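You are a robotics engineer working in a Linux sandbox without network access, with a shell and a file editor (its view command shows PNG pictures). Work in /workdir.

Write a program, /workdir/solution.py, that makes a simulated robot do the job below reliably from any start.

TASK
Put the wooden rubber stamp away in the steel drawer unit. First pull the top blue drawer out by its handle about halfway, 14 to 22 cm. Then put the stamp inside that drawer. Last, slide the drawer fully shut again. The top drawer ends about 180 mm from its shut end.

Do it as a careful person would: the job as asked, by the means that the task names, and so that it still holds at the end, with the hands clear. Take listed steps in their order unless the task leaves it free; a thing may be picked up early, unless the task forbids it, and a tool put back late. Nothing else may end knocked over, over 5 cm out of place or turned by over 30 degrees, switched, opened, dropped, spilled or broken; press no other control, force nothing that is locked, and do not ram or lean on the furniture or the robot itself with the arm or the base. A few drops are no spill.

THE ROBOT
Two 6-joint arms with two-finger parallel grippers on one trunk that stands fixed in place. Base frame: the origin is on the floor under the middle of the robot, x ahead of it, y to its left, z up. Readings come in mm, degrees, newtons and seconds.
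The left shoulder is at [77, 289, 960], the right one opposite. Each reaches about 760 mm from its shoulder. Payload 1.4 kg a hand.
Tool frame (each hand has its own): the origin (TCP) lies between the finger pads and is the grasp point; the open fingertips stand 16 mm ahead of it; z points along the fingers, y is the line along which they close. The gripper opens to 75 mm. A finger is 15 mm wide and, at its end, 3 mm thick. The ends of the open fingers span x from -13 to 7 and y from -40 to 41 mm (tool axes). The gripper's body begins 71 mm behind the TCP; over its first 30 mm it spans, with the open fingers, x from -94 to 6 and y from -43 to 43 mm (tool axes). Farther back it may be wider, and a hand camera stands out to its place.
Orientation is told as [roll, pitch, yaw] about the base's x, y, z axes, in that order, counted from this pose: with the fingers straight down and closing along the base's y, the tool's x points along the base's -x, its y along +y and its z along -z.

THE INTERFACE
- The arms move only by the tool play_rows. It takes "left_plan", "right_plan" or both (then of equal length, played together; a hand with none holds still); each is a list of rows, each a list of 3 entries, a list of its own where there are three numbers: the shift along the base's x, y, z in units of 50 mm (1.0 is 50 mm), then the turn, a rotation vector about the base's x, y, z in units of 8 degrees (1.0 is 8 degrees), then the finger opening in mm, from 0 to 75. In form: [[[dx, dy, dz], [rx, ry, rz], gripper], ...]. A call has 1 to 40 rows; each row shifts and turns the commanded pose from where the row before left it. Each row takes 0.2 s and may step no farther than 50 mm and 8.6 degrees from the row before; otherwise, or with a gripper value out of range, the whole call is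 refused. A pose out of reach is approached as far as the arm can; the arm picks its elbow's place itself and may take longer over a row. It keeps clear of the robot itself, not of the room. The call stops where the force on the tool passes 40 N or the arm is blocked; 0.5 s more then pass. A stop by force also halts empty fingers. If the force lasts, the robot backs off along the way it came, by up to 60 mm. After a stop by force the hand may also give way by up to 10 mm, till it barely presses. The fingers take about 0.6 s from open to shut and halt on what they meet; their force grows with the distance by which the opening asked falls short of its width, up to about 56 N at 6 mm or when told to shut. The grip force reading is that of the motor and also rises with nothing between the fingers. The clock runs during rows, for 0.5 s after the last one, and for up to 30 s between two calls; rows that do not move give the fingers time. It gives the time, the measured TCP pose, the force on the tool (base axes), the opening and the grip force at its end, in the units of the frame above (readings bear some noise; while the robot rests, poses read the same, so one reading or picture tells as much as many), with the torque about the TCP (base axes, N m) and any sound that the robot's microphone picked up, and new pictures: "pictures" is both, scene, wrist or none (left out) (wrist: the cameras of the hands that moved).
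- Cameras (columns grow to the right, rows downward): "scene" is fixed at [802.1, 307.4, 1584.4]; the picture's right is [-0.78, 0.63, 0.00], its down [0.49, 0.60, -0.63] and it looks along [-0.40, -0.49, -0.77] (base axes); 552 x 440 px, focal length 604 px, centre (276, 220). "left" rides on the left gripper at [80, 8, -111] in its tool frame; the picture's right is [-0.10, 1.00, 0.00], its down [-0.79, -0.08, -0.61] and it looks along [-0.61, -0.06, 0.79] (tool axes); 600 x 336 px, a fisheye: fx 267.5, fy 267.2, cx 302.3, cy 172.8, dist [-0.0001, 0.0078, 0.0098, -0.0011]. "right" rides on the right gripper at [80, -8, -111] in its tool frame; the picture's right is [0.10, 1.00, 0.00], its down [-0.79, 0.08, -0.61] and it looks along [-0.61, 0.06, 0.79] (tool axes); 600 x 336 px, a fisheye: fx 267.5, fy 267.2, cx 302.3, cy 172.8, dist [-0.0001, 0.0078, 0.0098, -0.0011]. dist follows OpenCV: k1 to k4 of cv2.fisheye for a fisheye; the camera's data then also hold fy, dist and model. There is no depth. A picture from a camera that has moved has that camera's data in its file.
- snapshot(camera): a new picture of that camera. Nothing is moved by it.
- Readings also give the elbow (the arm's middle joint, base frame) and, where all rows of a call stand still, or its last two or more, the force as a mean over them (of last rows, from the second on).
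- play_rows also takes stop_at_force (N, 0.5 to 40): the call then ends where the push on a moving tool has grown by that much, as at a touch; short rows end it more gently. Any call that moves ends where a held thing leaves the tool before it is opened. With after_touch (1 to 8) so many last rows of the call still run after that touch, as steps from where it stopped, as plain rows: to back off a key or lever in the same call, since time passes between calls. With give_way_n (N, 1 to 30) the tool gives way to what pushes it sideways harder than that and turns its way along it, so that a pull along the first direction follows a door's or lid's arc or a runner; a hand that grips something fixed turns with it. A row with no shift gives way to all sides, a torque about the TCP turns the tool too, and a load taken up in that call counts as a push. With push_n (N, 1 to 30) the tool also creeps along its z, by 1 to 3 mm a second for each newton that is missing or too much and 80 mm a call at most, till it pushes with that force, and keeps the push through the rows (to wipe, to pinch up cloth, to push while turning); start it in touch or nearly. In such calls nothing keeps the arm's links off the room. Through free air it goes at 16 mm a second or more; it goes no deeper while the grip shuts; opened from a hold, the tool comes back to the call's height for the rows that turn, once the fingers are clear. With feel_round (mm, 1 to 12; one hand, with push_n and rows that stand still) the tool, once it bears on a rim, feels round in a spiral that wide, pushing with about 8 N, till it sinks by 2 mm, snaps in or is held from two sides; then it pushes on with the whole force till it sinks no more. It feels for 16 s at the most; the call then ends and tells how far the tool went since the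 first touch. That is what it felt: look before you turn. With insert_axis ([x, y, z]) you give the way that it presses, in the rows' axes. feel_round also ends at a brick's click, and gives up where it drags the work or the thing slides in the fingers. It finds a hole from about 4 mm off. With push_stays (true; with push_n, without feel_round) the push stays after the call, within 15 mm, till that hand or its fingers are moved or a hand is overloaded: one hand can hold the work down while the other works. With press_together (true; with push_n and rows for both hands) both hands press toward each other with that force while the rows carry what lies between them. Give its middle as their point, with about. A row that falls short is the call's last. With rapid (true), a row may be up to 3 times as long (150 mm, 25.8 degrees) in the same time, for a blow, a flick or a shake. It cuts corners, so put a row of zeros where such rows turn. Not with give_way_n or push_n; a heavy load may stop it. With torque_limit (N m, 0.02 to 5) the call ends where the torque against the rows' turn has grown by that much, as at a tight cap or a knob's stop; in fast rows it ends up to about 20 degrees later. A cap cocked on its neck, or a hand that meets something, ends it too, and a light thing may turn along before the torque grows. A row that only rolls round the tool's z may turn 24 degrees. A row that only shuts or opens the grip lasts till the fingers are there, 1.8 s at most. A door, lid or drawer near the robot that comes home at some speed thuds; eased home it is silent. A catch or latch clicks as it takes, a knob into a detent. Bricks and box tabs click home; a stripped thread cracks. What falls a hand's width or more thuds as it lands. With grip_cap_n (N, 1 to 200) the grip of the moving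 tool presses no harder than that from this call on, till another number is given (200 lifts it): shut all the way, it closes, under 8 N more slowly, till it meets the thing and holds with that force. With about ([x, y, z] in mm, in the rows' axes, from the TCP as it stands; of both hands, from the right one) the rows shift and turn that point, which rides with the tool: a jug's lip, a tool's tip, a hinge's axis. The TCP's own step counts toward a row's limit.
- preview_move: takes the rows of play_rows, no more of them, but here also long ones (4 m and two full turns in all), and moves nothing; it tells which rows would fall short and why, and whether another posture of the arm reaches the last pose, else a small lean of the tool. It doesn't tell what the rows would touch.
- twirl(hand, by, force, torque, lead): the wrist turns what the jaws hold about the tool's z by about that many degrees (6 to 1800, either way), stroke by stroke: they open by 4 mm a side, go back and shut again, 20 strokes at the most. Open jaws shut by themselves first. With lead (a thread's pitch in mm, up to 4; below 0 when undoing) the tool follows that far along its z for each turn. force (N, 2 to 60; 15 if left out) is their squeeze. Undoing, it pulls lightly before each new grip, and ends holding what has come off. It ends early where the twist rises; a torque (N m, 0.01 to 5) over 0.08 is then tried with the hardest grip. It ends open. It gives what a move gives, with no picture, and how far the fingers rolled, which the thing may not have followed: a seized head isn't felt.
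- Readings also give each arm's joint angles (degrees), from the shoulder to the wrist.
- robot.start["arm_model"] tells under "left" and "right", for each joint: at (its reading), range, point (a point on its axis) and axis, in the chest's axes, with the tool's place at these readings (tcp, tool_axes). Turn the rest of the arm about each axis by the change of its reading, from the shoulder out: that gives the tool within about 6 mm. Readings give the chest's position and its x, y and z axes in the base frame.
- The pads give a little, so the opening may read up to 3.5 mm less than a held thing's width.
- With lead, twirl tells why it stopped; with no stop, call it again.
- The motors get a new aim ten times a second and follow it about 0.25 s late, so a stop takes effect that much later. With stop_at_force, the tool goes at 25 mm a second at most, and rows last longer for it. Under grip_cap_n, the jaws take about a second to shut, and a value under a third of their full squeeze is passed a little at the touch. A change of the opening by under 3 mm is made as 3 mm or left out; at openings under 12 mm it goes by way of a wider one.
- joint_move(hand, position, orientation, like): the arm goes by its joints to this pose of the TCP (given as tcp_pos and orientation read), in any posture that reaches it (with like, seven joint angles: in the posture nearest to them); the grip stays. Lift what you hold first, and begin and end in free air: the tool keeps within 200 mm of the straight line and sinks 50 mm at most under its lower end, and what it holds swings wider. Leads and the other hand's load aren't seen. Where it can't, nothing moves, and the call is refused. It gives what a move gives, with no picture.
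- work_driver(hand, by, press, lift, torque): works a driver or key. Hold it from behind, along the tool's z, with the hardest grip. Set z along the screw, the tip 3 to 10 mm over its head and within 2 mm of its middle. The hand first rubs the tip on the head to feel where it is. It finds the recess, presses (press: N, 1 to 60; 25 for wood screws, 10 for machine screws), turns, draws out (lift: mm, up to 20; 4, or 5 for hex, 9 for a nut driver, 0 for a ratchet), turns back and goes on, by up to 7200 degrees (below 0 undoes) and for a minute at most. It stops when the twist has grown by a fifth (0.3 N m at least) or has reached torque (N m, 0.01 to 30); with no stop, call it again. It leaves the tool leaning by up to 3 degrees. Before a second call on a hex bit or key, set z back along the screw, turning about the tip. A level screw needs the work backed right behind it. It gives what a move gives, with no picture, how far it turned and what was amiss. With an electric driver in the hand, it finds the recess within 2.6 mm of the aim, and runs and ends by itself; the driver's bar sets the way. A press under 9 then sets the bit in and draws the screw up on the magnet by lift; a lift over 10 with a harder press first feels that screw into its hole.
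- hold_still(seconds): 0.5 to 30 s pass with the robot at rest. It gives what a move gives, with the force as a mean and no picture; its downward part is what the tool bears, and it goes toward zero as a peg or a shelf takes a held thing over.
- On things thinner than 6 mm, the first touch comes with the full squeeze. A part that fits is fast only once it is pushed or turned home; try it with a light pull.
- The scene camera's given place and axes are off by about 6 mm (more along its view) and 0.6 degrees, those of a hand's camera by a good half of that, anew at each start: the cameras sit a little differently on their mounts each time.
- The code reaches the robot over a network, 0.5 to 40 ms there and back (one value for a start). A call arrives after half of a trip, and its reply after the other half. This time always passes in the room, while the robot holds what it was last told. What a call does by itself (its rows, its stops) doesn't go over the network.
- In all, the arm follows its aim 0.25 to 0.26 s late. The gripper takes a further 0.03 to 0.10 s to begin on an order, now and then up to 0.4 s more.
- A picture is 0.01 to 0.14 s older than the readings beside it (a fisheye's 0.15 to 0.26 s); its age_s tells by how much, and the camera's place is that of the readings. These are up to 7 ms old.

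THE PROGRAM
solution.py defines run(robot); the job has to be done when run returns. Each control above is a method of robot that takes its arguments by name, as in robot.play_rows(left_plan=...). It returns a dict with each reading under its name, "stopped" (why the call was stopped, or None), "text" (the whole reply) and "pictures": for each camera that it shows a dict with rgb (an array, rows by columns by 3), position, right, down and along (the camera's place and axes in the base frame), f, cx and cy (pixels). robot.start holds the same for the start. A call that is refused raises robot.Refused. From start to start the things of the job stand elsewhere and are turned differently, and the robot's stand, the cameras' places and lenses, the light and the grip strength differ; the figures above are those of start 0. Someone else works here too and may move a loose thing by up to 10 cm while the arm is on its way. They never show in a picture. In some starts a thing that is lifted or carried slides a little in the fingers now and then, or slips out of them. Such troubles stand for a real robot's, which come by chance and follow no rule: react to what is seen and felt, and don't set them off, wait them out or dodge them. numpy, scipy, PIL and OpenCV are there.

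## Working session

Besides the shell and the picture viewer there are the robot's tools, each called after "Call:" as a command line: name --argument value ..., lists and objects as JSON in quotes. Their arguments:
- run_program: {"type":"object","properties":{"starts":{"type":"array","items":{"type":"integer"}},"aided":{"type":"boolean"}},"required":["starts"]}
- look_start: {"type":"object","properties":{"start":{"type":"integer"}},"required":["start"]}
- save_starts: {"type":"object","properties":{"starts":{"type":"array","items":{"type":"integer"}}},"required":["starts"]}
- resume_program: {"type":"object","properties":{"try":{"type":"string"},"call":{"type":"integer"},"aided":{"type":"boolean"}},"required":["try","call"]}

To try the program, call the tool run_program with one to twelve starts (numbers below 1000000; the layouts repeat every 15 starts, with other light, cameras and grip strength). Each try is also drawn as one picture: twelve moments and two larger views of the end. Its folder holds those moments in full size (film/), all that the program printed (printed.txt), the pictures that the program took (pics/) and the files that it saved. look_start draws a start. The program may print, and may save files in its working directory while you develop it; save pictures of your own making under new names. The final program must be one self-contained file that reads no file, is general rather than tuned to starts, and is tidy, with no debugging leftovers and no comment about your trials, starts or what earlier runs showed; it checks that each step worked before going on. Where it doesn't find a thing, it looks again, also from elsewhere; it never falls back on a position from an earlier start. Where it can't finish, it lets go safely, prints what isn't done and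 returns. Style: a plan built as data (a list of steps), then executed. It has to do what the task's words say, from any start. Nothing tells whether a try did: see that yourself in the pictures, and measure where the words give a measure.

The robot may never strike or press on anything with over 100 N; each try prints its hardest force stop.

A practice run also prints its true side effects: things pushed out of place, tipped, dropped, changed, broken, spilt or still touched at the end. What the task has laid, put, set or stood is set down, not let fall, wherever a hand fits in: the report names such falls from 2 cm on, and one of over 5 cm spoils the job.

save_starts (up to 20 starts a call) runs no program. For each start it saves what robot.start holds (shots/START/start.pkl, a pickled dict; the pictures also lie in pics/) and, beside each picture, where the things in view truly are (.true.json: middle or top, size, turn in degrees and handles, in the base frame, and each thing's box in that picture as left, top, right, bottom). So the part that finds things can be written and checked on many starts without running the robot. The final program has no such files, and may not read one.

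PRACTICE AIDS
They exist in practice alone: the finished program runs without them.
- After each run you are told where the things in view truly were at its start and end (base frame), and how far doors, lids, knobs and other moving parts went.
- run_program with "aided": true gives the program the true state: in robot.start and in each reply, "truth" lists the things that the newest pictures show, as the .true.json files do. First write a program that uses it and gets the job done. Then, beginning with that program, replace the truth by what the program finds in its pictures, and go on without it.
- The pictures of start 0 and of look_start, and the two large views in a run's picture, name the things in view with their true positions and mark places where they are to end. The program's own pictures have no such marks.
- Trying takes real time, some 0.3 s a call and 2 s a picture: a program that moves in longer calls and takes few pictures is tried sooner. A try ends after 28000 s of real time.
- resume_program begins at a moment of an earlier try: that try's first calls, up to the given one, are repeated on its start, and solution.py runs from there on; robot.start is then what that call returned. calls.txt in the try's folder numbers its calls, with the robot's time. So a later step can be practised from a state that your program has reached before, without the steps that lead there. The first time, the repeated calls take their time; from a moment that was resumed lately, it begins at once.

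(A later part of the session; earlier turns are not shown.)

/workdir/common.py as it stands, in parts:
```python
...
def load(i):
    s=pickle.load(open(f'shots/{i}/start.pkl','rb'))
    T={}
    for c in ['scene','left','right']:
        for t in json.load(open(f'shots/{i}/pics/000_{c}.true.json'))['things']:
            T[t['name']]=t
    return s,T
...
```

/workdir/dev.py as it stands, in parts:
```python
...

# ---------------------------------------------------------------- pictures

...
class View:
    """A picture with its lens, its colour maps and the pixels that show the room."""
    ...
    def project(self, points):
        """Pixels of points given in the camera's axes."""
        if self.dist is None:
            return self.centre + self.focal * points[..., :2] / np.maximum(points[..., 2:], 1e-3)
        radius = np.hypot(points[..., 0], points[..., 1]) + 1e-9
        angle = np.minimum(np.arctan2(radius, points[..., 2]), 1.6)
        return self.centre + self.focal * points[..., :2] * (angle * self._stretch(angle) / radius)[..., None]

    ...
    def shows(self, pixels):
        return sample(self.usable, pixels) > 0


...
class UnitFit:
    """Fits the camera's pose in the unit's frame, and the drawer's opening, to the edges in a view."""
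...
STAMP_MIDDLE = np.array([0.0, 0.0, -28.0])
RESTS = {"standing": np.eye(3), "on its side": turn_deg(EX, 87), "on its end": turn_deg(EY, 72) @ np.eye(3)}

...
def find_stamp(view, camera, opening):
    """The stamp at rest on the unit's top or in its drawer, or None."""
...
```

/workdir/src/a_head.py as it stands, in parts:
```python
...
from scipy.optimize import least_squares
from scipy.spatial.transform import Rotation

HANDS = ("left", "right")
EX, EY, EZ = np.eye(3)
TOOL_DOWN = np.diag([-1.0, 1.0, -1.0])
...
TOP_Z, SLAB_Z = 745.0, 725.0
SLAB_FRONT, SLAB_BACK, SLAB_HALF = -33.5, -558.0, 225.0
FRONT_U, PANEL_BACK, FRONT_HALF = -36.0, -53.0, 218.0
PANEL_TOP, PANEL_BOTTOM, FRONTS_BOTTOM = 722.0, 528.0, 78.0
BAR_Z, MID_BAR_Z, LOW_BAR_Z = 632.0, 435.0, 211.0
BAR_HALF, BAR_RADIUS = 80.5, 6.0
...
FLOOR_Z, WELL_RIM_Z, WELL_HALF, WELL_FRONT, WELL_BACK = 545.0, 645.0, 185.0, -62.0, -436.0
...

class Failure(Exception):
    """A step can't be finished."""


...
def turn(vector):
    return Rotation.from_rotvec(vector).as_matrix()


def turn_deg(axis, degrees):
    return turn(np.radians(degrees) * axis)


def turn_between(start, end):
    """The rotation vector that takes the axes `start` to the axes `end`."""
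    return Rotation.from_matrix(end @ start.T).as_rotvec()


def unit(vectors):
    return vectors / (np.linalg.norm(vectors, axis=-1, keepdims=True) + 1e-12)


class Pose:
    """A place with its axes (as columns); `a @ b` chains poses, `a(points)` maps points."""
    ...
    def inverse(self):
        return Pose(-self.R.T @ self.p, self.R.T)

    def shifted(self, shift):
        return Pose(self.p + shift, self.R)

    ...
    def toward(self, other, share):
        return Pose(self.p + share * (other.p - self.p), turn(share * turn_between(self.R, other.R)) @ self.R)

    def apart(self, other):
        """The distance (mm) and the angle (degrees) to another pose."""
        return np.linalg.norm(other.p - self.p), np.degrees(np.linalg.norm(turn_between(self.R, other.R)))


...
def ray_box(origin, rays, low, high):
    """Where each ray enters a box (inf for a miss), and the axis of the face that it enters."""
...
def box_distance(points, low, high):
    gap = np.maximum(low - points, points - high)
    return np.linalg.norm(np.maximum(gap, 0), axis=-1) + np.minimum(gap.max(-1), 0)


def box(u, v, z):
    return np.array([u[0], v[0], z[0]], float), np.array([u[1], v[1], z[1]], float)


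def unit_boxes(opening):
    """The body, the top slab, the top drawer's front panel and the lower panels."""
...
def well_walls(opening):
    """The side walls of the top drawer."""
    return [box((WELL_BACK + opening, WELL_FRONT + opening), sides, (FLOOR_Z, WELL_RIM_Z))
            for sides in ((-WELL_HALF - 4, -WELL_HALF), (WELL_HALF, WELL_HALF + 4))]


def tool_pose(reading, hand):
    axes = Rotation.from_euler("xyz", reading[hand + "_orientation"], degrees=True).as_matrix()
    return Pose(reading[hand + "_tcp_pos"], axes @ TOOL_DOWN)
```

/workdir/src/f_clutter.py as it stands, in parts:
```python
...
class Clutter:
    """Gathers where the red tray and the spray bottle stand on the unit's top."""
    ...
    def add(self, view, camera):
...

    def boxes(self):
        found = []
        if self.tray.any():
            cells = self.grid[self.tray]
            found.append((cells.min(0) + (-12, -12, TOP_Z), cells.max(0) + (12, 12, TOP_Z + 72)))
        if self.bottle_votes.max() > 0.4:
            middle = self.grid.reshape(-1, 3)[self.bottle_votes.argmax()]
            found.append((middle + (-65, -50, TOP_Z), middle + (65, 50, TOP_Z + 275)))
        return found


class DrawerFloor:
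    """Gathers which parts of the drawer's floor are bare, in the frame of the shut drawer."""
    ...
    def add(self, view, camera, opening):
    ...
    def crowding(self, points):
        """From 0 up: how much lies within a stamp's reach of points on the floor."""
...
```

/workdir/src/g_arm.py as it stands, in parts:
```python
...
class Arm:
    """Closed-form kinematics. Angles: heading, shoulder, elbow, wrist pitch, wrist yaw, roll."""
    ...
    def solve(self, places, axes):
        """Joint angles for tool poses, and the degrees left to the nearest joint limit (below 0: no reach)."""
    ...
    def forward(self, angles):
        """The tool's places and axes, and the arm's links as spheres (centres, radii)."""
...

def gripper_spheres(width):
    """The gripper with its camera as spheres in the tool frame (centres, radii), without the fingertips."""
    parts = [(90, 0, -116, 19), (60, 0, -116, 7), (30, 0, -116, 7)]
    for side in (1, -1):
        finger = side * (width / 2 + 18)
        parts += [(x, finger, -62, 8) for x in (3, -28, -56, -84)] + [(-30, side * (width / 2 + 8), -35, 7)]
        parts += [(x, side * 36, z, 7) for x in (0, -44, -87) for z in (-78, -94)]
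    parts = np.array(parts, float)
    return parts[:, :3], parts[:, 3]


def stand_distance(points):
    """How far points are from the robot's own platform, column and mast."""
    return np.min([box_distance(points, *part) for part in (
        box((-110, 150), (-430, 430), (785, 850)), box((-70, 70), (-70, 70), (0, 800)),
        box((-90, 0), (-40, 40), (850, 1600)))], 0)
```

```bash
cd /workdir; cat > src/h_hand.py <<'E'
class Hand:
    """One arm: its commanded pose, how far its readings are off, and its moves."""

    def __init__(self, cell, name):
        self.cell, self.name = cell, name
        self.arm = Arm(cell.reading, name)
        self.command = self.read()
        self.width = float(np.clip(cell.reading[name + "_width"], 0, OPEN))
        self.shift, self.twist = np.zeros(3), np.eye(3)
        self.seen_at = None
        self.held = None
        self.parked = False

    def read(self):
        return tool_pose(self.cell.reading, self.name)

    def gap(self):
        return self.cell.reading[self.name + "_width"]

    def pose(self):
        """Where the tool really is, in the unit's frame."""
        read = self.read()
        return self.cell.unit.inverse() @ Pose(read.p + self.shift, self.twist @ read.R)

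    def as_read(self, places, axes):
        """What the readings would be with the tool at these poses of the unit's frame."""
        return self.cell.unit(places) - self.shift, self.twist.T @ self.cell.unit.R @ axes

    def aim(self, pose):
        return Pose(*self.as_read(pose.p, pose.R))

    def learn(self, view, camera):
        """Takes the readings' error from the camera's pose in the unit's frame."""
        real = self.cell.unit @ camera @ view.mount.inverse()
        self.shift, self.twist, self.seen_at = real.p - view.tool.p, real.R @ view.tool.R.T, view.tool

    def angles(self):
        return self.arm.solve(self.command.p, self.command.R)[0]

    def spheres(self, angles, width):
        """The tool's places, and the links and gripper as spheres, as the readings would have them."""
        places, axes, links, link_radii = self.arm.forward(angles)
        parts, part_radii = gripper_spheres(width, self.held)
        gripper = np.einsum("...ij,kj->...ki", axes, parts)
        return places[..., None, :], links, gripper, np.r_[link_radii, part_radii]

    def margins(self, angles, width, boxes, room=15.0, other=True):
        """For sets of joint angles, the tightest clearance as a share of a comfortable one."""
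        places, links, gripper, radii = self.spheres(angles, width)
        read = np.concatenate([links, places + gripper], -2).astype(np.float32)
        real = np.concatenate([links, places + gripper @ self.twist.T], -2) + self.shift
        real = self.cell.unit.inverse()(real).astype(np.float32)
        shares = [self.arm.slack(angles) / 10, ((stand_distance(read) - radii).min(-1) - SELF_GAP) / 12]
        shares += [(box_distance(real, *part) - radii).min(-1) / room for part in boxes]
        if other:
            partner = self.cell.partner(self)
            place, links, gripper, partner_radii = partner.spheres(partner.angles(), partner.width)
            gaps = cdist(read.reshape(-1, 3), np.vstack([links, place + gripper])) - partner_radii
            shares.append(((gaps.min(-1).reshape(read.shape[:-1]) - radii).min(-1) - SELF_GAP) / 20)
        return np.min(shares, 0)

    def pose_margins(self, places, axes, width, boxes, room=15.0):
        """The same for tool poses in the unit's frame, with the other arm taken as out of the way."""
        places, axes = self.as_read(places, axes)
        angles, slack = self.arm.solve(places, axes)
        margins = np.minimum(slack / 10, 0)
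        margins[slack > 0] = self.margins(angles[slack > 0], width, boxes, room, other=False)
        return margins

    def play(self, poses, width=None, rest=0, **options):
        """Plays commanded poses as rows; gives why the call was stopped, or None."""
        self.width = self.width if width is None else float(width)
        self.parked = False
        rows, before = [], self.command
        for pose in list(poses) + [(list(poses) or [before])[-1]] * rest:
            rows.append([((pose.p - before.p) / 50).tolist(),
                         (np.degrees(turn_between(before.R, pose.R)) / 8).tolist(), self.width])
            before = pose
        for first in range(0, len(rows), 40):
            self.cell.reading = self.cell.robot.play_rows(**{self.name + "_plan": rows[first:first + 40]}, **options)
            if self.cell.reading["stopped"]:
                self.command = self.read()
                return self.cell.reading["stopped"]
        self.command = before
        return None

    def line(self, goal, step, **options):
        """A straight move of the commanded pose, at most `step` mm a row, eased at both ends."""
        distance, degrees = self.command.apart(goal)
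        return self.play([self.command.toward(goal, share) for share in eased(max(distance / step, degrees / 6))],
                         **options)

    def move(self, pose, step=15, **options):
        """A straight move through free air to a pose of the unit's frame."""
        stopped = self.line(self.aim(pose), step, **options)
        if stopped:
            raise Failure(f"the {self.name} hand was stopped: {stopped}")

    def settle(self, pose, tolerance=1.5):
        """Leads the soft joints on until the readings put the tool at a pose of the unit's frame."""
        goal = self.aim(pose)
        for _ in range(5):
            read = self.read()
            distance, degrees = read.apart(goal)
            if distance < tolerance and degrees < 1.5:
                return
            lead = self.command.p - goal.p + 0.8 * (goal.p - read.p)
            lead *= min(1, 12 / (np.linalg.norm(lead) + 1e-9))
            if self.line(Pose(goal.p + lead, goal.R), 10):
                raise Failure(f"the {self.name} hand met something")

    def grip(self, width, **options):
        self.play([], width, rest=2, **options)

    def relax(self):
        """Takes the command back to where the tool is, so that the arm bears no load."""
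        self.line(self.read(), 10)

    def route(self, goal, boxes, width):
        """The corners, in joint space, of a clear way to the joint angles `goal`."""
        start, random = self.angles(), np.random.default_rng(0)
        ends = self.margins(np.array([start, goal]), width, boxes, TRANSIT_ROOM)
        shares = np.linspace(0, 1, 14)[:, None]
        best = (-np.inf, None)
        for scatter, count in ((0, 1), (8, 120), (16, 200), (28, 300), (45, 400)):
            noise = np.radians(scatter) * random.normal(size=(2, count, 6))
            noise[1] = 0.6 * noise[0] + 0.6 * noise[1]
            vias = [start + share * (goal - start) + wobble for share, wobble in zip((0.25, 0.75), noise)]
            corners = np.stack([np.tile(start, (count, 1)), *vias, np.tile(goal, (count, 1))], 1)
            ways = np.concatenate([corners[:, None, k] + shares * (corners[:, None, k + 1] - corners[:, None, k])
                                   for k in range(3)], 1)
            needed = np.minimum(1.0, np.minimum(ends[0] + 2 * np.linalg.norm(ways - start, axis=-1),
                                                ends[1] + 2 * np.linalg.norm(ways - goal, axis=-1)) - 0.1)
            spare = np.minimum((self.margins(ways, width, boxes, TRANSIT_ROOM) - needed).min(1), 0)
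            worth = spare - 0.01 * np.linalg.norm(np.diff(corners, axis=1), axis=-1).sum(1)
            if worth.max() > best[0]:
                best = (worth.max(), corners[worth.argmax()], spare[worth.argmax()])
            if best[2] > -0.1:
                break
        if best[2] < -0.55:
            raise Failure(f"no clear way for the {self.name} hand")
        return best[1]

    def travel(self, goal, width, boxes=None):
        """Goes round everything to a pose given as the readings would have it."""
        angles, slack = self.arm.solve(goal.p, goal.R)
        if slack < 0:
            raise Failure(f"the {self.name} hand can't reach its goal")
        boxes = self.cell.obstacles() if boxes is None else boxes
        corners = self.route(angles, boxes, max(width, self.width))
        dense = np.vstack([np.linspace(a, b, 30, endpoint=False) for a, b in zip(corners, corners[1:])] + [angles])
        places, axes = self.arm.forward(dense)[:2]
        turns = Rotation.from_matrix(axes[1:] @ axes[:-1].transpose(0, 2, 1)).magnitude()
        rows = np.max([np.linalg.norm(np.diff(places, axis=0), axis=1) / 32, np.degrees(turns) / 7,
                       np.degrees(np.abs(np.diff(dense, axis=0))).max(1) / 8], 0)
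        run = np.r_[0, np.cumsum(rows)]
        way = np.stack([np.interp(eased(run[-1]) * run[-1], run, joint) for joint in dense.T], -1)
        stopped = self.play([Pose(*pose) for pose in zip(*self.arm.forward(way)[:2])], width)
        distance, degrees = self.read().apart(goal)
        if stopped or distance > 25 or degrees > 6:
            self.command = self.read()
            raise Failure(f"the {self.name} hand didn't get to its goal ({stopped or 'it fell short'})")

    def park(self):
        """Goes up and out to its own side."""
        if not self.parked:
            options = np.radians([(np.sign(self.arm.base[1]) * heading, shoulder, elbow, 70, 0, 0) for heading in
                                  (30, 45, 15, 60) for shoulder, elbow in ((0, 95), (-15, 95), (-20, 85))])
            margins = self.margins(options, self.width, self.cell.obstacles(), 40.0)
            self.travel(Pose(*self.arm.forward(options[np.minimum(margins, 1).argmax()])[:2]), self.width)
            self.parked = True


E
python3 - <<'E'
s=open('/workdir/src/g_arm.py').read()
a=s.index('def gripper_spheres');b=s.index('def stand_distance')
s=s[:a]+'''def gripper_spheres(width, held=None):
    """The gripper, its camera and a held stamp as spheres in the tool frame (centres, radii)."""
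    parts = [(90, 0, -116, 19), (60, 0, -116, 7), (30, 0, -116, 7)]
    for side in (1, -1):
        parts += [(x, side * (width / 2 + 18), -62, 8) for x in (3, -28, -56, -84)]
        parts += [(-30, side * (width / 2 + 8), -35, 7), (-3, side * (width / 2 + 2), 0, 7)]
        parts += [(x, side * 36, z, 7) for x in (0, -44, -87) for z in (-78, -94)]
    if held is not None:
        parts += [(*held((x, 0, -48)), 15) for x in (-19, 0, 19)]
    parts = np.array(parts, float)
    return parts[:, :3], parts[:, 3]


def eased(rows):
    """Shares of a way, one for each row, that begin and end gently; `rows` is its length at full speed."""
    ramp = [speed for speed in (0.35, 0.7) if rows > 2 * speed + 0.5]
    speeds = np.array(ramp + [1.0] * max(int(np.ceil(rows - 2 * sum(ramp))), 0 if ramp else 1) + ramp[::-1])
    return np.cumsum(speeds) / speeds.sum()


'''+s[b:]
open('/workdir/src/g_arm.py','w').write(s)
s=open('/workdir/src/a_head.py').read()
s=s.replace('from scipy.spatial.transform','from scipy.spatial.distance import cdist\nfrom scipy.spatial.transform')
s=s.replace('''

class Failure''','''
# Finger openings.
OPEN, AROUND_BAR, ROUND_KNOB, OFF_KNOB, SHUT = 75.0, 34.0, 66.0, 50.0, 0.0

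PULL = 180.0            # how far the drawer is to come out
PULL_RANGE = (148.0, 208.0)
SELF_GAP = 22.0         # the robot keeps its arms this far from itself
TRANSIT_ROOM = 28.0     # clearance on the way between two pieces of work
KNOB_IN_TOOL = np.array([-3.0, 0.0, -5.0])


class Failure''',1)
open('/workdir/src/a_head.py','w').write(s)
E
cat > src/i_cell.py <<'E'
# ---------------------------------------------------------------- what is known of the workplace

class Cell:
    """The robot, its hands and all that has been seen so far."""

    def __init__(self, robot):
        self.robot, self.reading = robot, robot.start
        self.unit = None
        self.opening = 0.0
        self.scene_camera = None
        self.stamp = None
        self.stamp_put_down = False
        self.clutter, self.floor = Clutter(), DrawerFloor()
        self.hands = [Hand(self, name) for name in HANDS]
        self.worker = None

    def partner(self, hand):
        return self.hands[1 - self.hands.index(hand)]

    def employ(self, hand):
        """Clears the way for one hand."""
        self.partner(hand).park()
        self.worker = hand

    def view(self, camera):
        return View({**self.reading, "pictures": self.robot.snapshot(camera=camera)["pictures"]}, camera)

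    def furniture(self, opening):
        """The unit with its open drawer, and the room beside it, where other furniture may stand."""
        floor = box((WELL_BACK + opening, PANEL_BACK + opening), (-WELL_HALF, WELL_HALF), (PANEL_BOTTOM, FLOOR_Z))
        beside = [box((SLAB_BACK, -80), sides, (0, 800)) for sides in ((-900, -330), (330, 900))]
        return unit_boxes(opening) + beside + (well_walls(opening) + [floor] if opening > 30 else [])

    def obstacles(self, stamp=True):
        handle = box((FRONT_U + self.opening, BAR_RADIUS + self.opening), (-87, 87), (BAR_Z - 6, BAR_Z + 6))
        boxes = self.furniture(self.opening) + self.clutter.boxes() + [handle]
        if stamp and self.stamp is not None and not self.stamp.in_drawer:
            corners = self.stamp.pose(STAMP_POINTS)
            boxes.append((corners.min(0), corners.max(0)))
        return boxes

    def look(self, hand, slide=0.0):
        """Takes a picture with a hand and corrects its pose by the unit's edges.

        Gives the view, the camera's pose in the unit's frame, and whether the edges were found.
        With `slide`, the drawer may be about that far from where it is believed, and is measured.
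        """
        hand.play([], rest=1)
        view = self.view(hand.name)
        near = hand.seen_at is not None and np.all(np.less(hand.seen_at.apart(view.tool), (130, 25)))
        guess = hand.pose() @ view.mount
        camera, opening, count, share = UnitFit(view).solve(
            guess, self.opening, *((4, 1.5) if near else (8, 3)), slide, tries=3 if near else 6)
        found = count > 45 and share > 0.4
        if found:
            hand.learn(view, camera)
            self.clutter.add(view, camera)
            self.opening = opening if slide else self.opening
        return view, camera if found else guess, found

    def look_for_stamp(self):
        """Looks with the fixed camera; gives the sighting, or None."""
        view = self.view("scene")
        sighting = find_stamp(view, self.scene_camera, self.opening)
        return sighting if sighting and sighting.share_seen > 0.8 and sighting.overlap > 0.68 else None


E
cat > src/j_plan.py <<'E'
# ---------------------------------------------------------------- choosing hands and poses

def grid(*values):
    """Every combination of the values, as one array for each."""
    return [column.ravel().astype(float) for column in np.meshgrid(*values, indexing="ij")]


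def turns_about(axis, degrees):
    return turn(np.radians(degrees)[..., None] * axis)


def handle_axes(flip, lean, sway):
    """Fingers from above that close across the bar: leaning out from the front and swaying along the bar."""
    return turns_about(EY, lean) @ turns_about(EZ, -90 * flip) @ TOOL_DOWN @ turns_about(EY, sway)


def at_bar(axes, flip, along, opening, out=0.0, back=0.0):
    """The tool's places with the bar between the pads, or `out` mm behind them, or `back` mm ahead of them."""
    bar = np.stack(np.broadcast_arrays(opening, along, BAR_Z), -1)
    return bar + (flip * out)[..., None] * axes[..., 1] + (3 - back) * axes[..., 2]


HandleGrip = collections.namedtuple("HandleGrip", "hand flip lean sway along reach")


def grip_pose(grip, opening, out=0.0, back=0.0, lean=None):
    flip, lean, sway = np.array([grip.flip, grip.lean if lean is None else lean, grip.sway])
    axes = handle_axes(flip, lean, sway)
    return Pose(at_bar(axes, flip, grip.along, opening, out, back), axes)


def plan_pull(cell):
    """The hand and grip for the handle, and how far out that grip can pull."""
    flip, lean, sway, along = grid((1, -1), range(6, 49, 3), range(-30, 31, 10), (-35, 0, 35))
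    axes, things = handle_axes(flip, lean, sway), cell.clutter.boxes()
    cost = 0.004 * np.abs(lean - 27) + 0.003 * np.abs(sway) + 0.001 * np.abs(along)
    choices = []
    for hand in cell.hands:
        def margins(opening, back, width, room=15.0):
            return hand.pose_margins(at_bar(axes, flip, along, opening, back=back), axes, width,
                                     cell.furniture(opening) + things, room)

        least = np.min([margins(cell.opening, back, AROUND_BAR) for back in (0, 35, 70)], 0)
        for reach in np.append(np.arange(PULL - 90, PULL, 15), PULL):
            least = np.min([least, margins(reach + 15, 0, 12), margins(reach, 50, AROUND_BAR)], 0)
            worth = np.minimum(least, 1.4) - cost - (reach < PULL) * (0.45 + 0.002 * (PULL - reach))
            best = worth.argmax()
            choices.append((worth[best], least[best],
                            HandleGrip(hand, flip[best], lean[best], sway[best], along[best], reach)))
    _, margin, grip = max(choices, key=lambda choice: choice[0])
    if margin < 0.1:
        raise Failure("neither hand reaches the handle")
    return grip


def plan_hook(cell, grip):
    """Near the robot's stand: how to go on, more upright, with one finger behind the bar. None if no further."""
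    flip, lean, sway = grid([grip.flip], np.arange(-2, grip.lean + 1, 1.0), grip.sway + np.array((-10, 0, 10, 20)))
    axes = handle_axes(flip, lean, sway)
    for reach in np.arange(PULL, cell.opening + 4, -4):
        places = at_bar(axes, flip, grip.along, reach, out=HOOKED)
        margins = np.minimum(grip.hand.pose_margins(places, axes, AROUND_BAR, cell.furniture(reach), 12.0),
                             grip.hand.pose_margins(places + 3 * EX, axes, AROUND_BAR, []))
        best = (np.minimum(margins, 1.2) - 0.004 * np.abs(sway - grip.sway)).argmax()
        if margins[best] > 0.3:
            return grip._replace(lean=lean[best], sway=sway[best], reach=reach)
    return None


def push_lean(first_lean, travelled):
    """A hand that has to begin upright leans out as the drawer makes room."""
    return first_lean + np.maximum(22 - first_lean, 0) * np.clip(travelled / 110, 0, 1)


def plan_push(cell):
    """The hand and pose that push on the handle with shut fingers."""
    flip, lean, sway, along = grid((1, -1), range(-8, 33, 2), range(-30, 31, 10), (-35, 0, 35))
    cost = 0.008 * np.abs(lean - 22) + 0.004 * np.abs(sway) + 0.001 * np.abs(along)
    things, choices = cell.clutter.boxes(), []
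    stations = [(cell.opening, PUSHING + 8, back) for back in (0, 30, 60)]
    stations += [(opening, PUSHING, 0) for opening in np.linspace(cell.opening, 0, 5)] + [(0, PUSHING + 25, 60)]
    for hand in cell.hands:
        least = np.inf
        for opening, out, back in stations:
            axes = handle_axes(flip, push_lean(lean, cell.opening - opening), sway)
            least = np.minimum(least, hand.pose_margins(at_bar(axes, flip, along, opening, out, back), axes, SHUT,
                                                        cell.furniture(opening) + things))
        worth = np.minimum(least, 1.3) - cost + 0.15 * (hand is cell.worker)
        best = worth.argmax()
        choices.append((worth[best], least[best], HandleGrip(hand, flip[best], lean[best], sway[best], along[best], 0)))
    _, margin, grip = max(choices, key=lambda choice: choice[0])
    if margin < -0.3:
        raise Failure("neither hand reaches the open drawer's handle")
    return grip


def plan_set_down(cell, hand, held, level, yaws=np.arange(0, 360, 15)):
    """The best tool pose, and its worth, for setting the stamp down in the drawer.

    `held` is the stamp's pose in the tool frame, and `level` are tool axes with which it would rest.
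    """
    far, near = SLAB_FRONT + 45, WELL_FRONT + cell.opening - 42
    yaw, u, v = grid(yaws, np.linspace(far, max(near, far), 5), np.arange(-135, 136, 15))
    axes = turns_about(EZ, yaw) @ level
    corners = (Pose(axes=level) @ held)(STAMP_POINTS)
    middle = np.append((corners.min(0) + corners.max(0))[:2] / 2, corners[:, 2].min())
    spots = np.stack([u, v, 0 * u + FLOOR_Z], -1)
    places = spots - turns_about(EZ, yaw) @ middle
    boxes = unit_boxes(cell.opening) + well_walls(cell.opening) + cell.clutter.boxes()
    bounds = 12 * cell.floor.crowding(spots - cell.opening * EX) + 0.001 * np.abs(u - (far + near) / 2)
    walls = np.min([u - SLAB_FRONT, WELL_FRONT + cell.opening - u, WELL_HALF - np.abs(v)], 0)
    least = np.minimum((walls - np.linalg.norm((corners - middle)[:, :2], axis=1).max()) / 10, 1.4)
    for rise in (0, 50, 110, 170, TOP_Z + CARRY_ABOVE - FLOOR_Z):
        alive = least > -0.2
        least[alive] = np.minimum(least[alive], hand.pose_margins(places[alive] + rise * EZ, axes[alive], OFF_KNOB, boxes))
    roll = hand.arm.solve(*hand.as_read(places, axes))[0][:, 5]
    worth = least - np.minimum(bounds, 0.7) - 0.05 * np.abs(roll) - (least < 0.3)
    best = worth.argmax()
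    return Pose(places[best], axes[best]), worth[best], least[best]


def pick_pose(sighting, axes):
    """The tool's pose for taking the stamp by its knob; at a lying stamp the fingertips stay off the surface."""
    place = sighting.pose.p - axes @ KNOB_IN_TOOL
    if sighting.rest != "standing":
        place = sighting.pose.p - axes @ (KNOB_IN_TOOL[0], 0, 3)
    return Pose(place, axes)


def pick_way(sighting, pose):
    """The poses from which the hand looks at the stamp and goes down to it."""
    if not sighting.in_drawer:
        return [pose.shifted(-HOVER * pose.R[:, 2]), pose]
    return [pose.shifted(rise * EZ) for rise in (TOP_Z + 50 - pose.p[2], 120, HOVER, 0)]


def pick_width(sighting):
    return OFF_KNOB if sighting.in_drawer else ROUND_KNOB


def plan_pick(cell, sighting):
    """The hand and tool axes that can take the stamp and set it down in the drawer."""
    standing = sighting.rest == "standing"
    shank = sighting.pose.R[:, 2]
    yaws = np.arange(0, 360, 15.0) if standing else \
        np.degrees(np.arctan2(shank[1], shank[0])) + np.array([0, 180, -20, 160, 20, 200])
    boxes = unit_boxes(cell.opening)[1:3] + well_walls(cell.opening) + cell.clutter.boxes(cautious=True)
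    options = []
    for hand, sway, lean in itertools.product(cell.hands, range(-40, 41, 10), (0, -8, 8, -16, 16)):
        axes = turns_about(EZ, yaws) @ TOOL_DOWN @ turn_deg(EY, sway) @ turn_deg(EX, lean)
        ways = [pick_way(sighting, pick_pose(sighting, one)) for one in axes]
        places = np.array([[pose.p for pose in way + [way[-1].shifted(CARRY_ABOVE * EZ)]] for way in ways])
        least = hand.pose_margins(places, np.repeat(axes[:, None], places.shape[1], 1), pick_width(sighting),
                                  boxes, 15.0 if standing else 11.0).min(1)
        roll = hand.arm.solve(*hand.as_read(places[:, -1], axes))[0][:, 5]
        cost = 0.006 * abs(sway) + 0.012 * abs(lean) + 0.06 * np.abs(roll) + 0.1 * (hand is not cell.worker)
        worth = np.minimum(least, 1.5) - cost
        for best in np.argsort(-worth)[:1 if standing else 2]:
            options.append((worth[best], least[best], hand, axes[best]))
    chosen = (-np.inf, None, None)
    for worth, least, hand, axes in sorted(options, key=lambda option: -option[0])[:30]:
        if least < 0.15 or min(worth, 1.2) + 0.2 * worth <= chosen[0]:
            continue
        held = pick_pose(sighting, axes).inverse() @ sighting.pose
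        _, place_worth, place_margin = plan_set_down(cell, hand, held, axes, np.arange(0, 360, 30))
        total = min(worth, place_worth) + 0.2 * worth
        if place_margin > 0.15 and total > chosen[0]:
            chosen = (total, hand, axes)
    if chosen[1] is None:
        raise Failure("neither hand can take the stamp to the drawer")
    return chosen[1:]


def plan_view(cell, targets, hands, avoid=()):
    """The hand and the pose above the unit whose camera sees the points `targets` best."""
    middle = np.mean(targets, 0)
    yaw, tilt, back, height = grid(np.arange(0, 360, 20), (0, -15), (0, 50, 100, 150), (840, 880, 930))
    axes = turns_about(EZ, yaw) @ TOOL_DOWN @ turns_about(EY, tilt)
    places = middle * (1, 1, 0) + back[:, None] * axes[:, :, 0] * (1, 1, 0) + height[:, None] * EZ
    choices = []
    for hand in hands:
        view = cell.lenses[hand.name]
        cameras = places + axes @ view.mount.p
        pixels = view.project((targets - cameras[:, None]) @ (axes @ view.mount.R))
        shown = view.shows(pixels)
        for part in unit_boxes(cell.opening)[1:3]:
            shown &= ray_box(cameras[:, None], targets - cameras[:, None], *part)[0] > 1
        margins = hand.pose_margins(places, axes, OPEN, cell.obstacles(), TRANSIT_ROOM)
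        effort = np.linalg.norm(hand.arm.solve(*hand.as_read(places, axes))[0] - hand.angles(), axis=1)
        worth = shown.mean(1) - 0.04 * effort - 0.0005 * height - 3 * np.maximum(1 - margins, 0)
        for earlier in avoid:
            worth -= np.linalg.norm(cameras - earlier, axis=1) < 90
        best = worth.argmax()
        choices.append((worth[best], margins[best], hand, Pose(places[best], axes[best])))
    _, margin, hand, pose = max(choices, key=lambda choice: choice[0])
    if margin < 0.5:
        raise Failure("no place to look from")
    return hand, pose


E
python3 - <<'E'
s=open('/workdir/src/a_head.py').read()
s=s.replace('''KNOB_IN_TOOL =''','''HOOKED = AROUND_BAR / 2 - BAR_RADIUS    # from the bar to the TCP when one finger pulls
PUSHING = 15.0          # the same when the shut fingers push
HOVER = 60.0            # the hand looks from this far before it takes the stamp
CARRY_ABOVE = 25.0      # the stamp is carried this far above the unit's top
KNOB_IN_TOOL =''',1)
open('/workdir/src/a_head.py','w').write(s)
s=open('/workdir/src/f_clutter.py').read()
s=s.replace('''    def boxes(self):
''','''    def boxes(self, cautious=False):
        """Boxes round the things; `cautious` allows for a bottle not yet seen, level with the tray."""
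''').replace('''TOP_Z + 275)))
''','''TOP_Z + 275)))
        elif cautious and found:
            found.append(box((SLAB_BACK, found[0][1][0] - 40), (-SLAB_HALF, SLAB_HALF), (TOP_Z, TOP_Z + 275)))
''')
open('/workdir/src/f_clutter.py','w').write(s)
s=open('/workdir/src/i_cell.py').read()
s=s.replace('''        self.worker = None
''','''        self.lenses = {name: View(robot.start, name) for name in HANDS}
        self.worker = None
''',1)
open('/workdir/src/i_cell.py','w').write(s)
E
```

```text
(no output)
```

```bash
cd /workdir && ls && cat build.sh && wc -l src/*.py && cat src/a_head.py src/b_view.py
```

```text
build.sh
cal.py
common.py
dbg.py
dev.py
f1.py
f2.py
f3.py
k1.py
k2.py
kin.py
lib0.py
m_left_a.png
m_left_b.png
m_right_a.png
m_right_b.png
m_scene_a.png
m_scene_b.png
mont.py
o1.txt
o2.txt
pics
plan1.py
r1.py
r2.py
r3.py
r4.py
r5.py
runs
shots
solution.py
src
start0
t.png
t2.py
tab.py
v1.py
z1.py
#!/bin/bash
cd /workdir; cat src/[a-z]_*.py > ${1:-dev.py}
  142 src/a_head.py
   93 src/b_view.py
  175 src/c_unit.py
   88 src/d_search.py
  134 src/e_stamp.py
   78 src/f_clutter.py
  107 src/g_arm.py
  173 src/h_hand.py
   68 src/i_cell.py
  200 src/j_plan.py
 1258 total
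"""Put the rubber stamp away in the top drawer of the steel drawer unit.

Lengths are in mm. The unit's frame has its origin on the floor under the middle of the shut
handles; u points out of the drawer fronts, v to the right of one who faces them, z up.
"""
import collections
import itertools

import cv2
import numpy as np
from scipy.optimize import least_squares
from scipy.spatial.distance import cdist
from scipy.spatial.transform import Rotation

HANDS = ("left", "right")
EX, EY, EZ = np.eye(3)
TOOL_DOWN = np.diag([-1.0, 1.0, -1.0])

# The drawer unit.
TOP_Z, SLAB_Z = 745.0, 725.0
SLAB_FRONT, SLAB_BACK, SLAB_HALF = -33.5, -558.0, 225.0
FRONT_U, PANEL_BACK, FRONT_HALF = -36.0, -53.0, 218.0
PANEL_TOP, PANEL_BOTTOM, FRONTS_BOTTOM = 722.0, 528.0, 78.0
BAR_Z, MID_BAR_Z, LOW_BAR_Z = 632.0, 435.0, 211.0
BAR_HALF, BAR_RADIUS = 80.5, 6.0
LABEL_Z, MID_LABEL_Z, LOW_LABEL_Z = 688.0, 495.0, 288.0
LABEL_HALF_V, LABEL_HALF_Z = 41.0, 12.2
FLOOR_Z, WELL_RIM_Z, WELL_HALF, WELL_FRONT, WELL_BACK = 545.0, 645.0, 185.0, -62.0, -436.0

# The stamp, in its own frame: the origin is the middle of the knob, z points up the grip, x along the block.
KNOB_RADIUS, KNOB_HEIGHT, BLOCK_HALF = 16.0, 62.0, (31.0, 13.5)

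# Finger openings.
OPEN, AROUND_BAR, ROUND_KNOB, OFF_KNOB, SHUT = 75.0, 34.0, 66.0, 50.0, 0.0

PULL = 180.0            # how far the drawer is to come out
PULL_RANGE = (148.0, 208.0)
SELF_GAP = 22.0         # the robot keeps its arms this far from itself
TRANSIT_ROOM = 28.0     # clearance on the way between two pieces of work
HOOKED = AROUND_BAR / 2 - BAR_RADIUS    # from the bar to the TCP when one finger pulls
PUSHING = 15.0          # the same when the shut fingers push
HOVER = 60.0            # the hand looks from this far before it takes the stamp
CARRY_ABOVE = 25.0      # the stamp is carried this far above the unit's top
KNOB_IN_TOOL = np.array([-3.0, 0.0, -5.0])


class Failure(Exception):
    """A step can't be finished."""


# ---------------------------------------------------------------- geometry

def turn(vector):
    return Rotation.from_rotvec(vector).as_matrix()


def turn_deg(axis, degrees):
    return turn(np.radians(degrees) * axis)


def turn_between(start, end):
    """The rotation vector that takes the axes `start` to the axes `end`."""
    return Rotation.from_matrix(end @ start.T).as_rotvec()


def unit(vectors):
    return vectors / (np.linalg.norm(vectors, axis=-1, keepdims=True) + 1e-12)


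class Pose:
    """A place with its axes (as columns); `a @ b` chains poses, `a(points)` maps points."""

    def __init__(self, place=(0.0, 0.0, 0.0), axes=np.eye(3)):
        self.p, self.R = np.array(place, float), np.array(axes, float)

    def __call__(self, points):
        return np.asarray(points, float) @ self.R.T + self.p

    def __matmul__(self, other):
        return Pose(self(other.p), self.R @ other.R)

    def inverse(self):
        return Pose(-self.R.T @ self.p, self.R.T)

    def shifted(self, shift):
        return Pose(self.p + shift, self.R)

    def nudged(self, step, pivot):
        """Turned about `pivot` by step[3:6] and shifted by step[:3]."""
        rotation = turn(step[3:6])
        return Pose(rotation @ (self.p - pivot) + pivot + step[:3], rotation @ self.R)

    def toward(self, other, share):
        return Pose(self.p + share * (other.p - self.p), turn(share * turn_between(self.R, other.R)) @ self.R)

    def apart(self, other):
        """The distance (mm) and the angle (degrees) to another pose."""
        return np.linalg.norm(other.p - self.p), np.degrees(np.linalg.norm(turn_between(self.R, other.R)))


def floor_pose(x, y, yaw):
    return Pose((x, y, 0.0), turn(yaw * EZ))


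def ray_box(origin, rays, low, high):
    """Where each ray enters a box (inf for a miss), and the axis of the face that it enters."""
    rays = np.where(np.abs(rays) < 1e-7, 1e-7, rays)
    first, second = (low - origin) / rays, (high - origin) / rays
    near = np.minimum(first, second)
    enter, leave = near.max(-1), np.maximum(first, second).min(-1)
    return np.where((enter < leave) & (enter > 0), enter, np.inf), near.argmax(-1)


def box_distance(points, low, high):
    gap = np.maximum(low - points, points - high)
    return np.linalg.norm(np.maximum(gap, 0), axis=-1) + np.minimum(gap.max(-1), 0)


def box(u, v, z):
    return np.array([u[0], v[0], z[0]], float), np.array([u[1], v[1], z[1]], float)


def unit_boxes(opening):
    """The body, the top slab, the top drawer's front panel and the lower panels."""
    wide = (-FRONT_HALF, FRONT_HALF)
    return [box((SLAB_BACK, PANEL_BACK), wide, (0, SLAB_Z)),
            box((SLAB_BACK, SLAB_FRONT), (-SLAB_HALF, SLAB_HALF), (SLAB_Z, TOP_Z)),
            box((PANEL_BACK + opening, FRONT_U + opening), wide, (PANEL_BOTTOM, PANEL_TOP)),
            box((PANEL_BACK, FRONT_U), wide, (FRONTS_BOTTOM, PANEL_BOTTOM))]


def well_walls(opening):
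    """The side walls of the top drawer."""
    return [box((WELL_BACK + opening, WELL_FRONT + opening), sides, (FLOOR_Z, WELL_RIM_Z))
            for sides in ((-WELL_HALF - 4, -WELL_HALF), (WELL_HALF, WELL_HALF + 4))]


def tool_pose(reading, hand):
    axes = Rotation.from_euler("xyz", reading[hand + "_orientation"], degrees=True).as_matrix()
    return Pose(reading[hand + "_tcp_pos"], axes @ TOOL_DOWN)


# ---------------------------------------------------------------- pictures

def sample(image, pixels):
    """Bilinear values of an image at pixels of any shape (..., 2)."""
    flat = pixels.reshape(-1, 2).astype(np.float32)
    count = len(flat)
    padded = np.zeros((-(-max(count, 1) // 512) * 512, 2), np.float32)
    padded[:count] = flat
    values = cv2.remap(image, padded.reshape(-1, 512, 2), None, cv2.INTER_LINEAR)
    return values.reshape(len(padded), -1)[:count].reshape(pixels.shape[:-1] + image.shape[2:])


def hand_outline(width):
    """Convex parts of the gripper, as corners in the tool frame."""
    section = [(7, 0, 17), (-13, 0, 17), (7, 4, 17), (-13, 4, 17), (10, 0, -70), (10, 26, -70), (10, 26, -54),
               (-92, 0, -70), (-92, 0, -54), (-92, 26, -70), (-92, 26, -54)]
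    fingers = [np.array([(x, side * (width / 2 + y), z) for x, y, z in section]) for side in (1, -1)]
    rails = [np.array(list(itertools.product((-94, 10), (y, y + 25), (-60, -125)))) for y in range(-50, 50, 25)]
    return fingers + rails


class View:
    """A picture with its lens, its colour maps and the pixels that show the room."""

    def __init__(self, reading, camera):
        picture = reading["pictures"][camera]
        self.name = camera
        self.focal = np.array([picture["f"], picture.get("fy", picture["f"])])
        self.centre = np.array([picture["cx"], picture["cy"]])
        self.dist = picture["dist"] if picture.get("model") == "fisheye" else None
        axes = np.array([picture["right"], picture["down"], picture["along"]], float).T
        self.camera = Pose(picture["position"], Rotation.from_matrix(axes).as_matrix())
        self.rgb = self._balanced(np.asarray(picture["rgb"], np.float32))
        self.usable = np.ones(self.rgb.shape[:2], np.uint8)
        self.tool = self.mount = None
        if camera in HANDS:
            self.tool = tool_pose(reading, camera)
            self.mount = self.tool.inverse() @ self.camera
            self._mask_hand(reading[camera + "_width"])
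        red, green, blue = cv2.split(np.log(cv2.GaussianBlur(self.rgb, (0, 0), 0.7) + 8))
        self.light = np.log(self.rgb.mean(2) + 8)
        self.blue_red, self.blue_green, self.green_red = blue - red, blue - green, green - red

    @staticmethod
    def _balanced(rgb):
        """The picture without the colour cast of its bright, nearly grey parts."""
        pixels = rgb[::3, ::3].reshape(-1, 3)
        grey = pixels[(pixels.min(1) > 80) & (pixels.max(1) < 250) & (pixels.min(1) > 0.82 * pixels.max(1))]
        if len(grey) < 300:
            return rgb
        grey = grey[grey.sum(1) >= np.percentile(grey.sum(1), 60)]
        cast = np.median(grey / grey.mean(1, keepdims=True), 0)
        return rgb / cast.astype(np.float32)

    def _mask_hand(self, width):
        to_camera = self.mount.inverse()
        for corners in hand_outline(width):
            pixels = self.project(to_camera(corners))
            cv2.fillConvexPoly(self.usable, cv2.convexHull(np.round(pixels).astype(np.int32)), 0)
        rows, columns = np.indices(self.usable.shape)
        self.usable[np.hypot(columns - self.centre[0], rows - self.centre[1]) > 1.07 * self.focal[0]] = 0
        self.usable = cv2.erode(self.usable, np.ones((9, 9), np.uint8))

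    def _stretch(self, angle):
        return 1 + sum(k * angle ** (2 * n + 2) for n, k in enumerate(self.dist))

    def project(self, points):
        """Pixels of points given in the camera's axes."""
        if self.dist is None:
            return self.centre + self.focal * points[..., :2] / np.maximum(points[..., 2:], 1e-3)
        radius = np.hypot(points[..., 0], points[..., 1]) + 1e-9
        angle = np.minimum(np.arctan2(radius, points[..., 2]), 1.6)
        return self.centre + self.focal * points[..., :2] * (angle * self._stretch(angle) / radius)[..., None]

    def rays(self, pixels):
        """Unit rays, in the camera's axes, through pixels."""
        flat = (np.asarray(pixels, float) - self.centre) / self.focal
        if self.dist is None:
            return unit(np.concatenate([flat, np.ones_like(flat[..., :1])], -1))
        radius = np.linalg.norm(flat, axis=-1, keepdims=True) + 1e-9
        angle = radius
        for _ in range(4):
            angle = radius / self._stretch(angle)
        return np.concatenate([flat / radius * np.sin(angle), np.cos(angle)], -1)

    def pixels(self, camera, points):
        """Pixels of points given in the frame in which the camera has the pose `camera`."""
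        return self.project((points - camera.p) @ camera.R)

    def shows(self, pixels):
        return sample(self.usable, pixels) > 0
```

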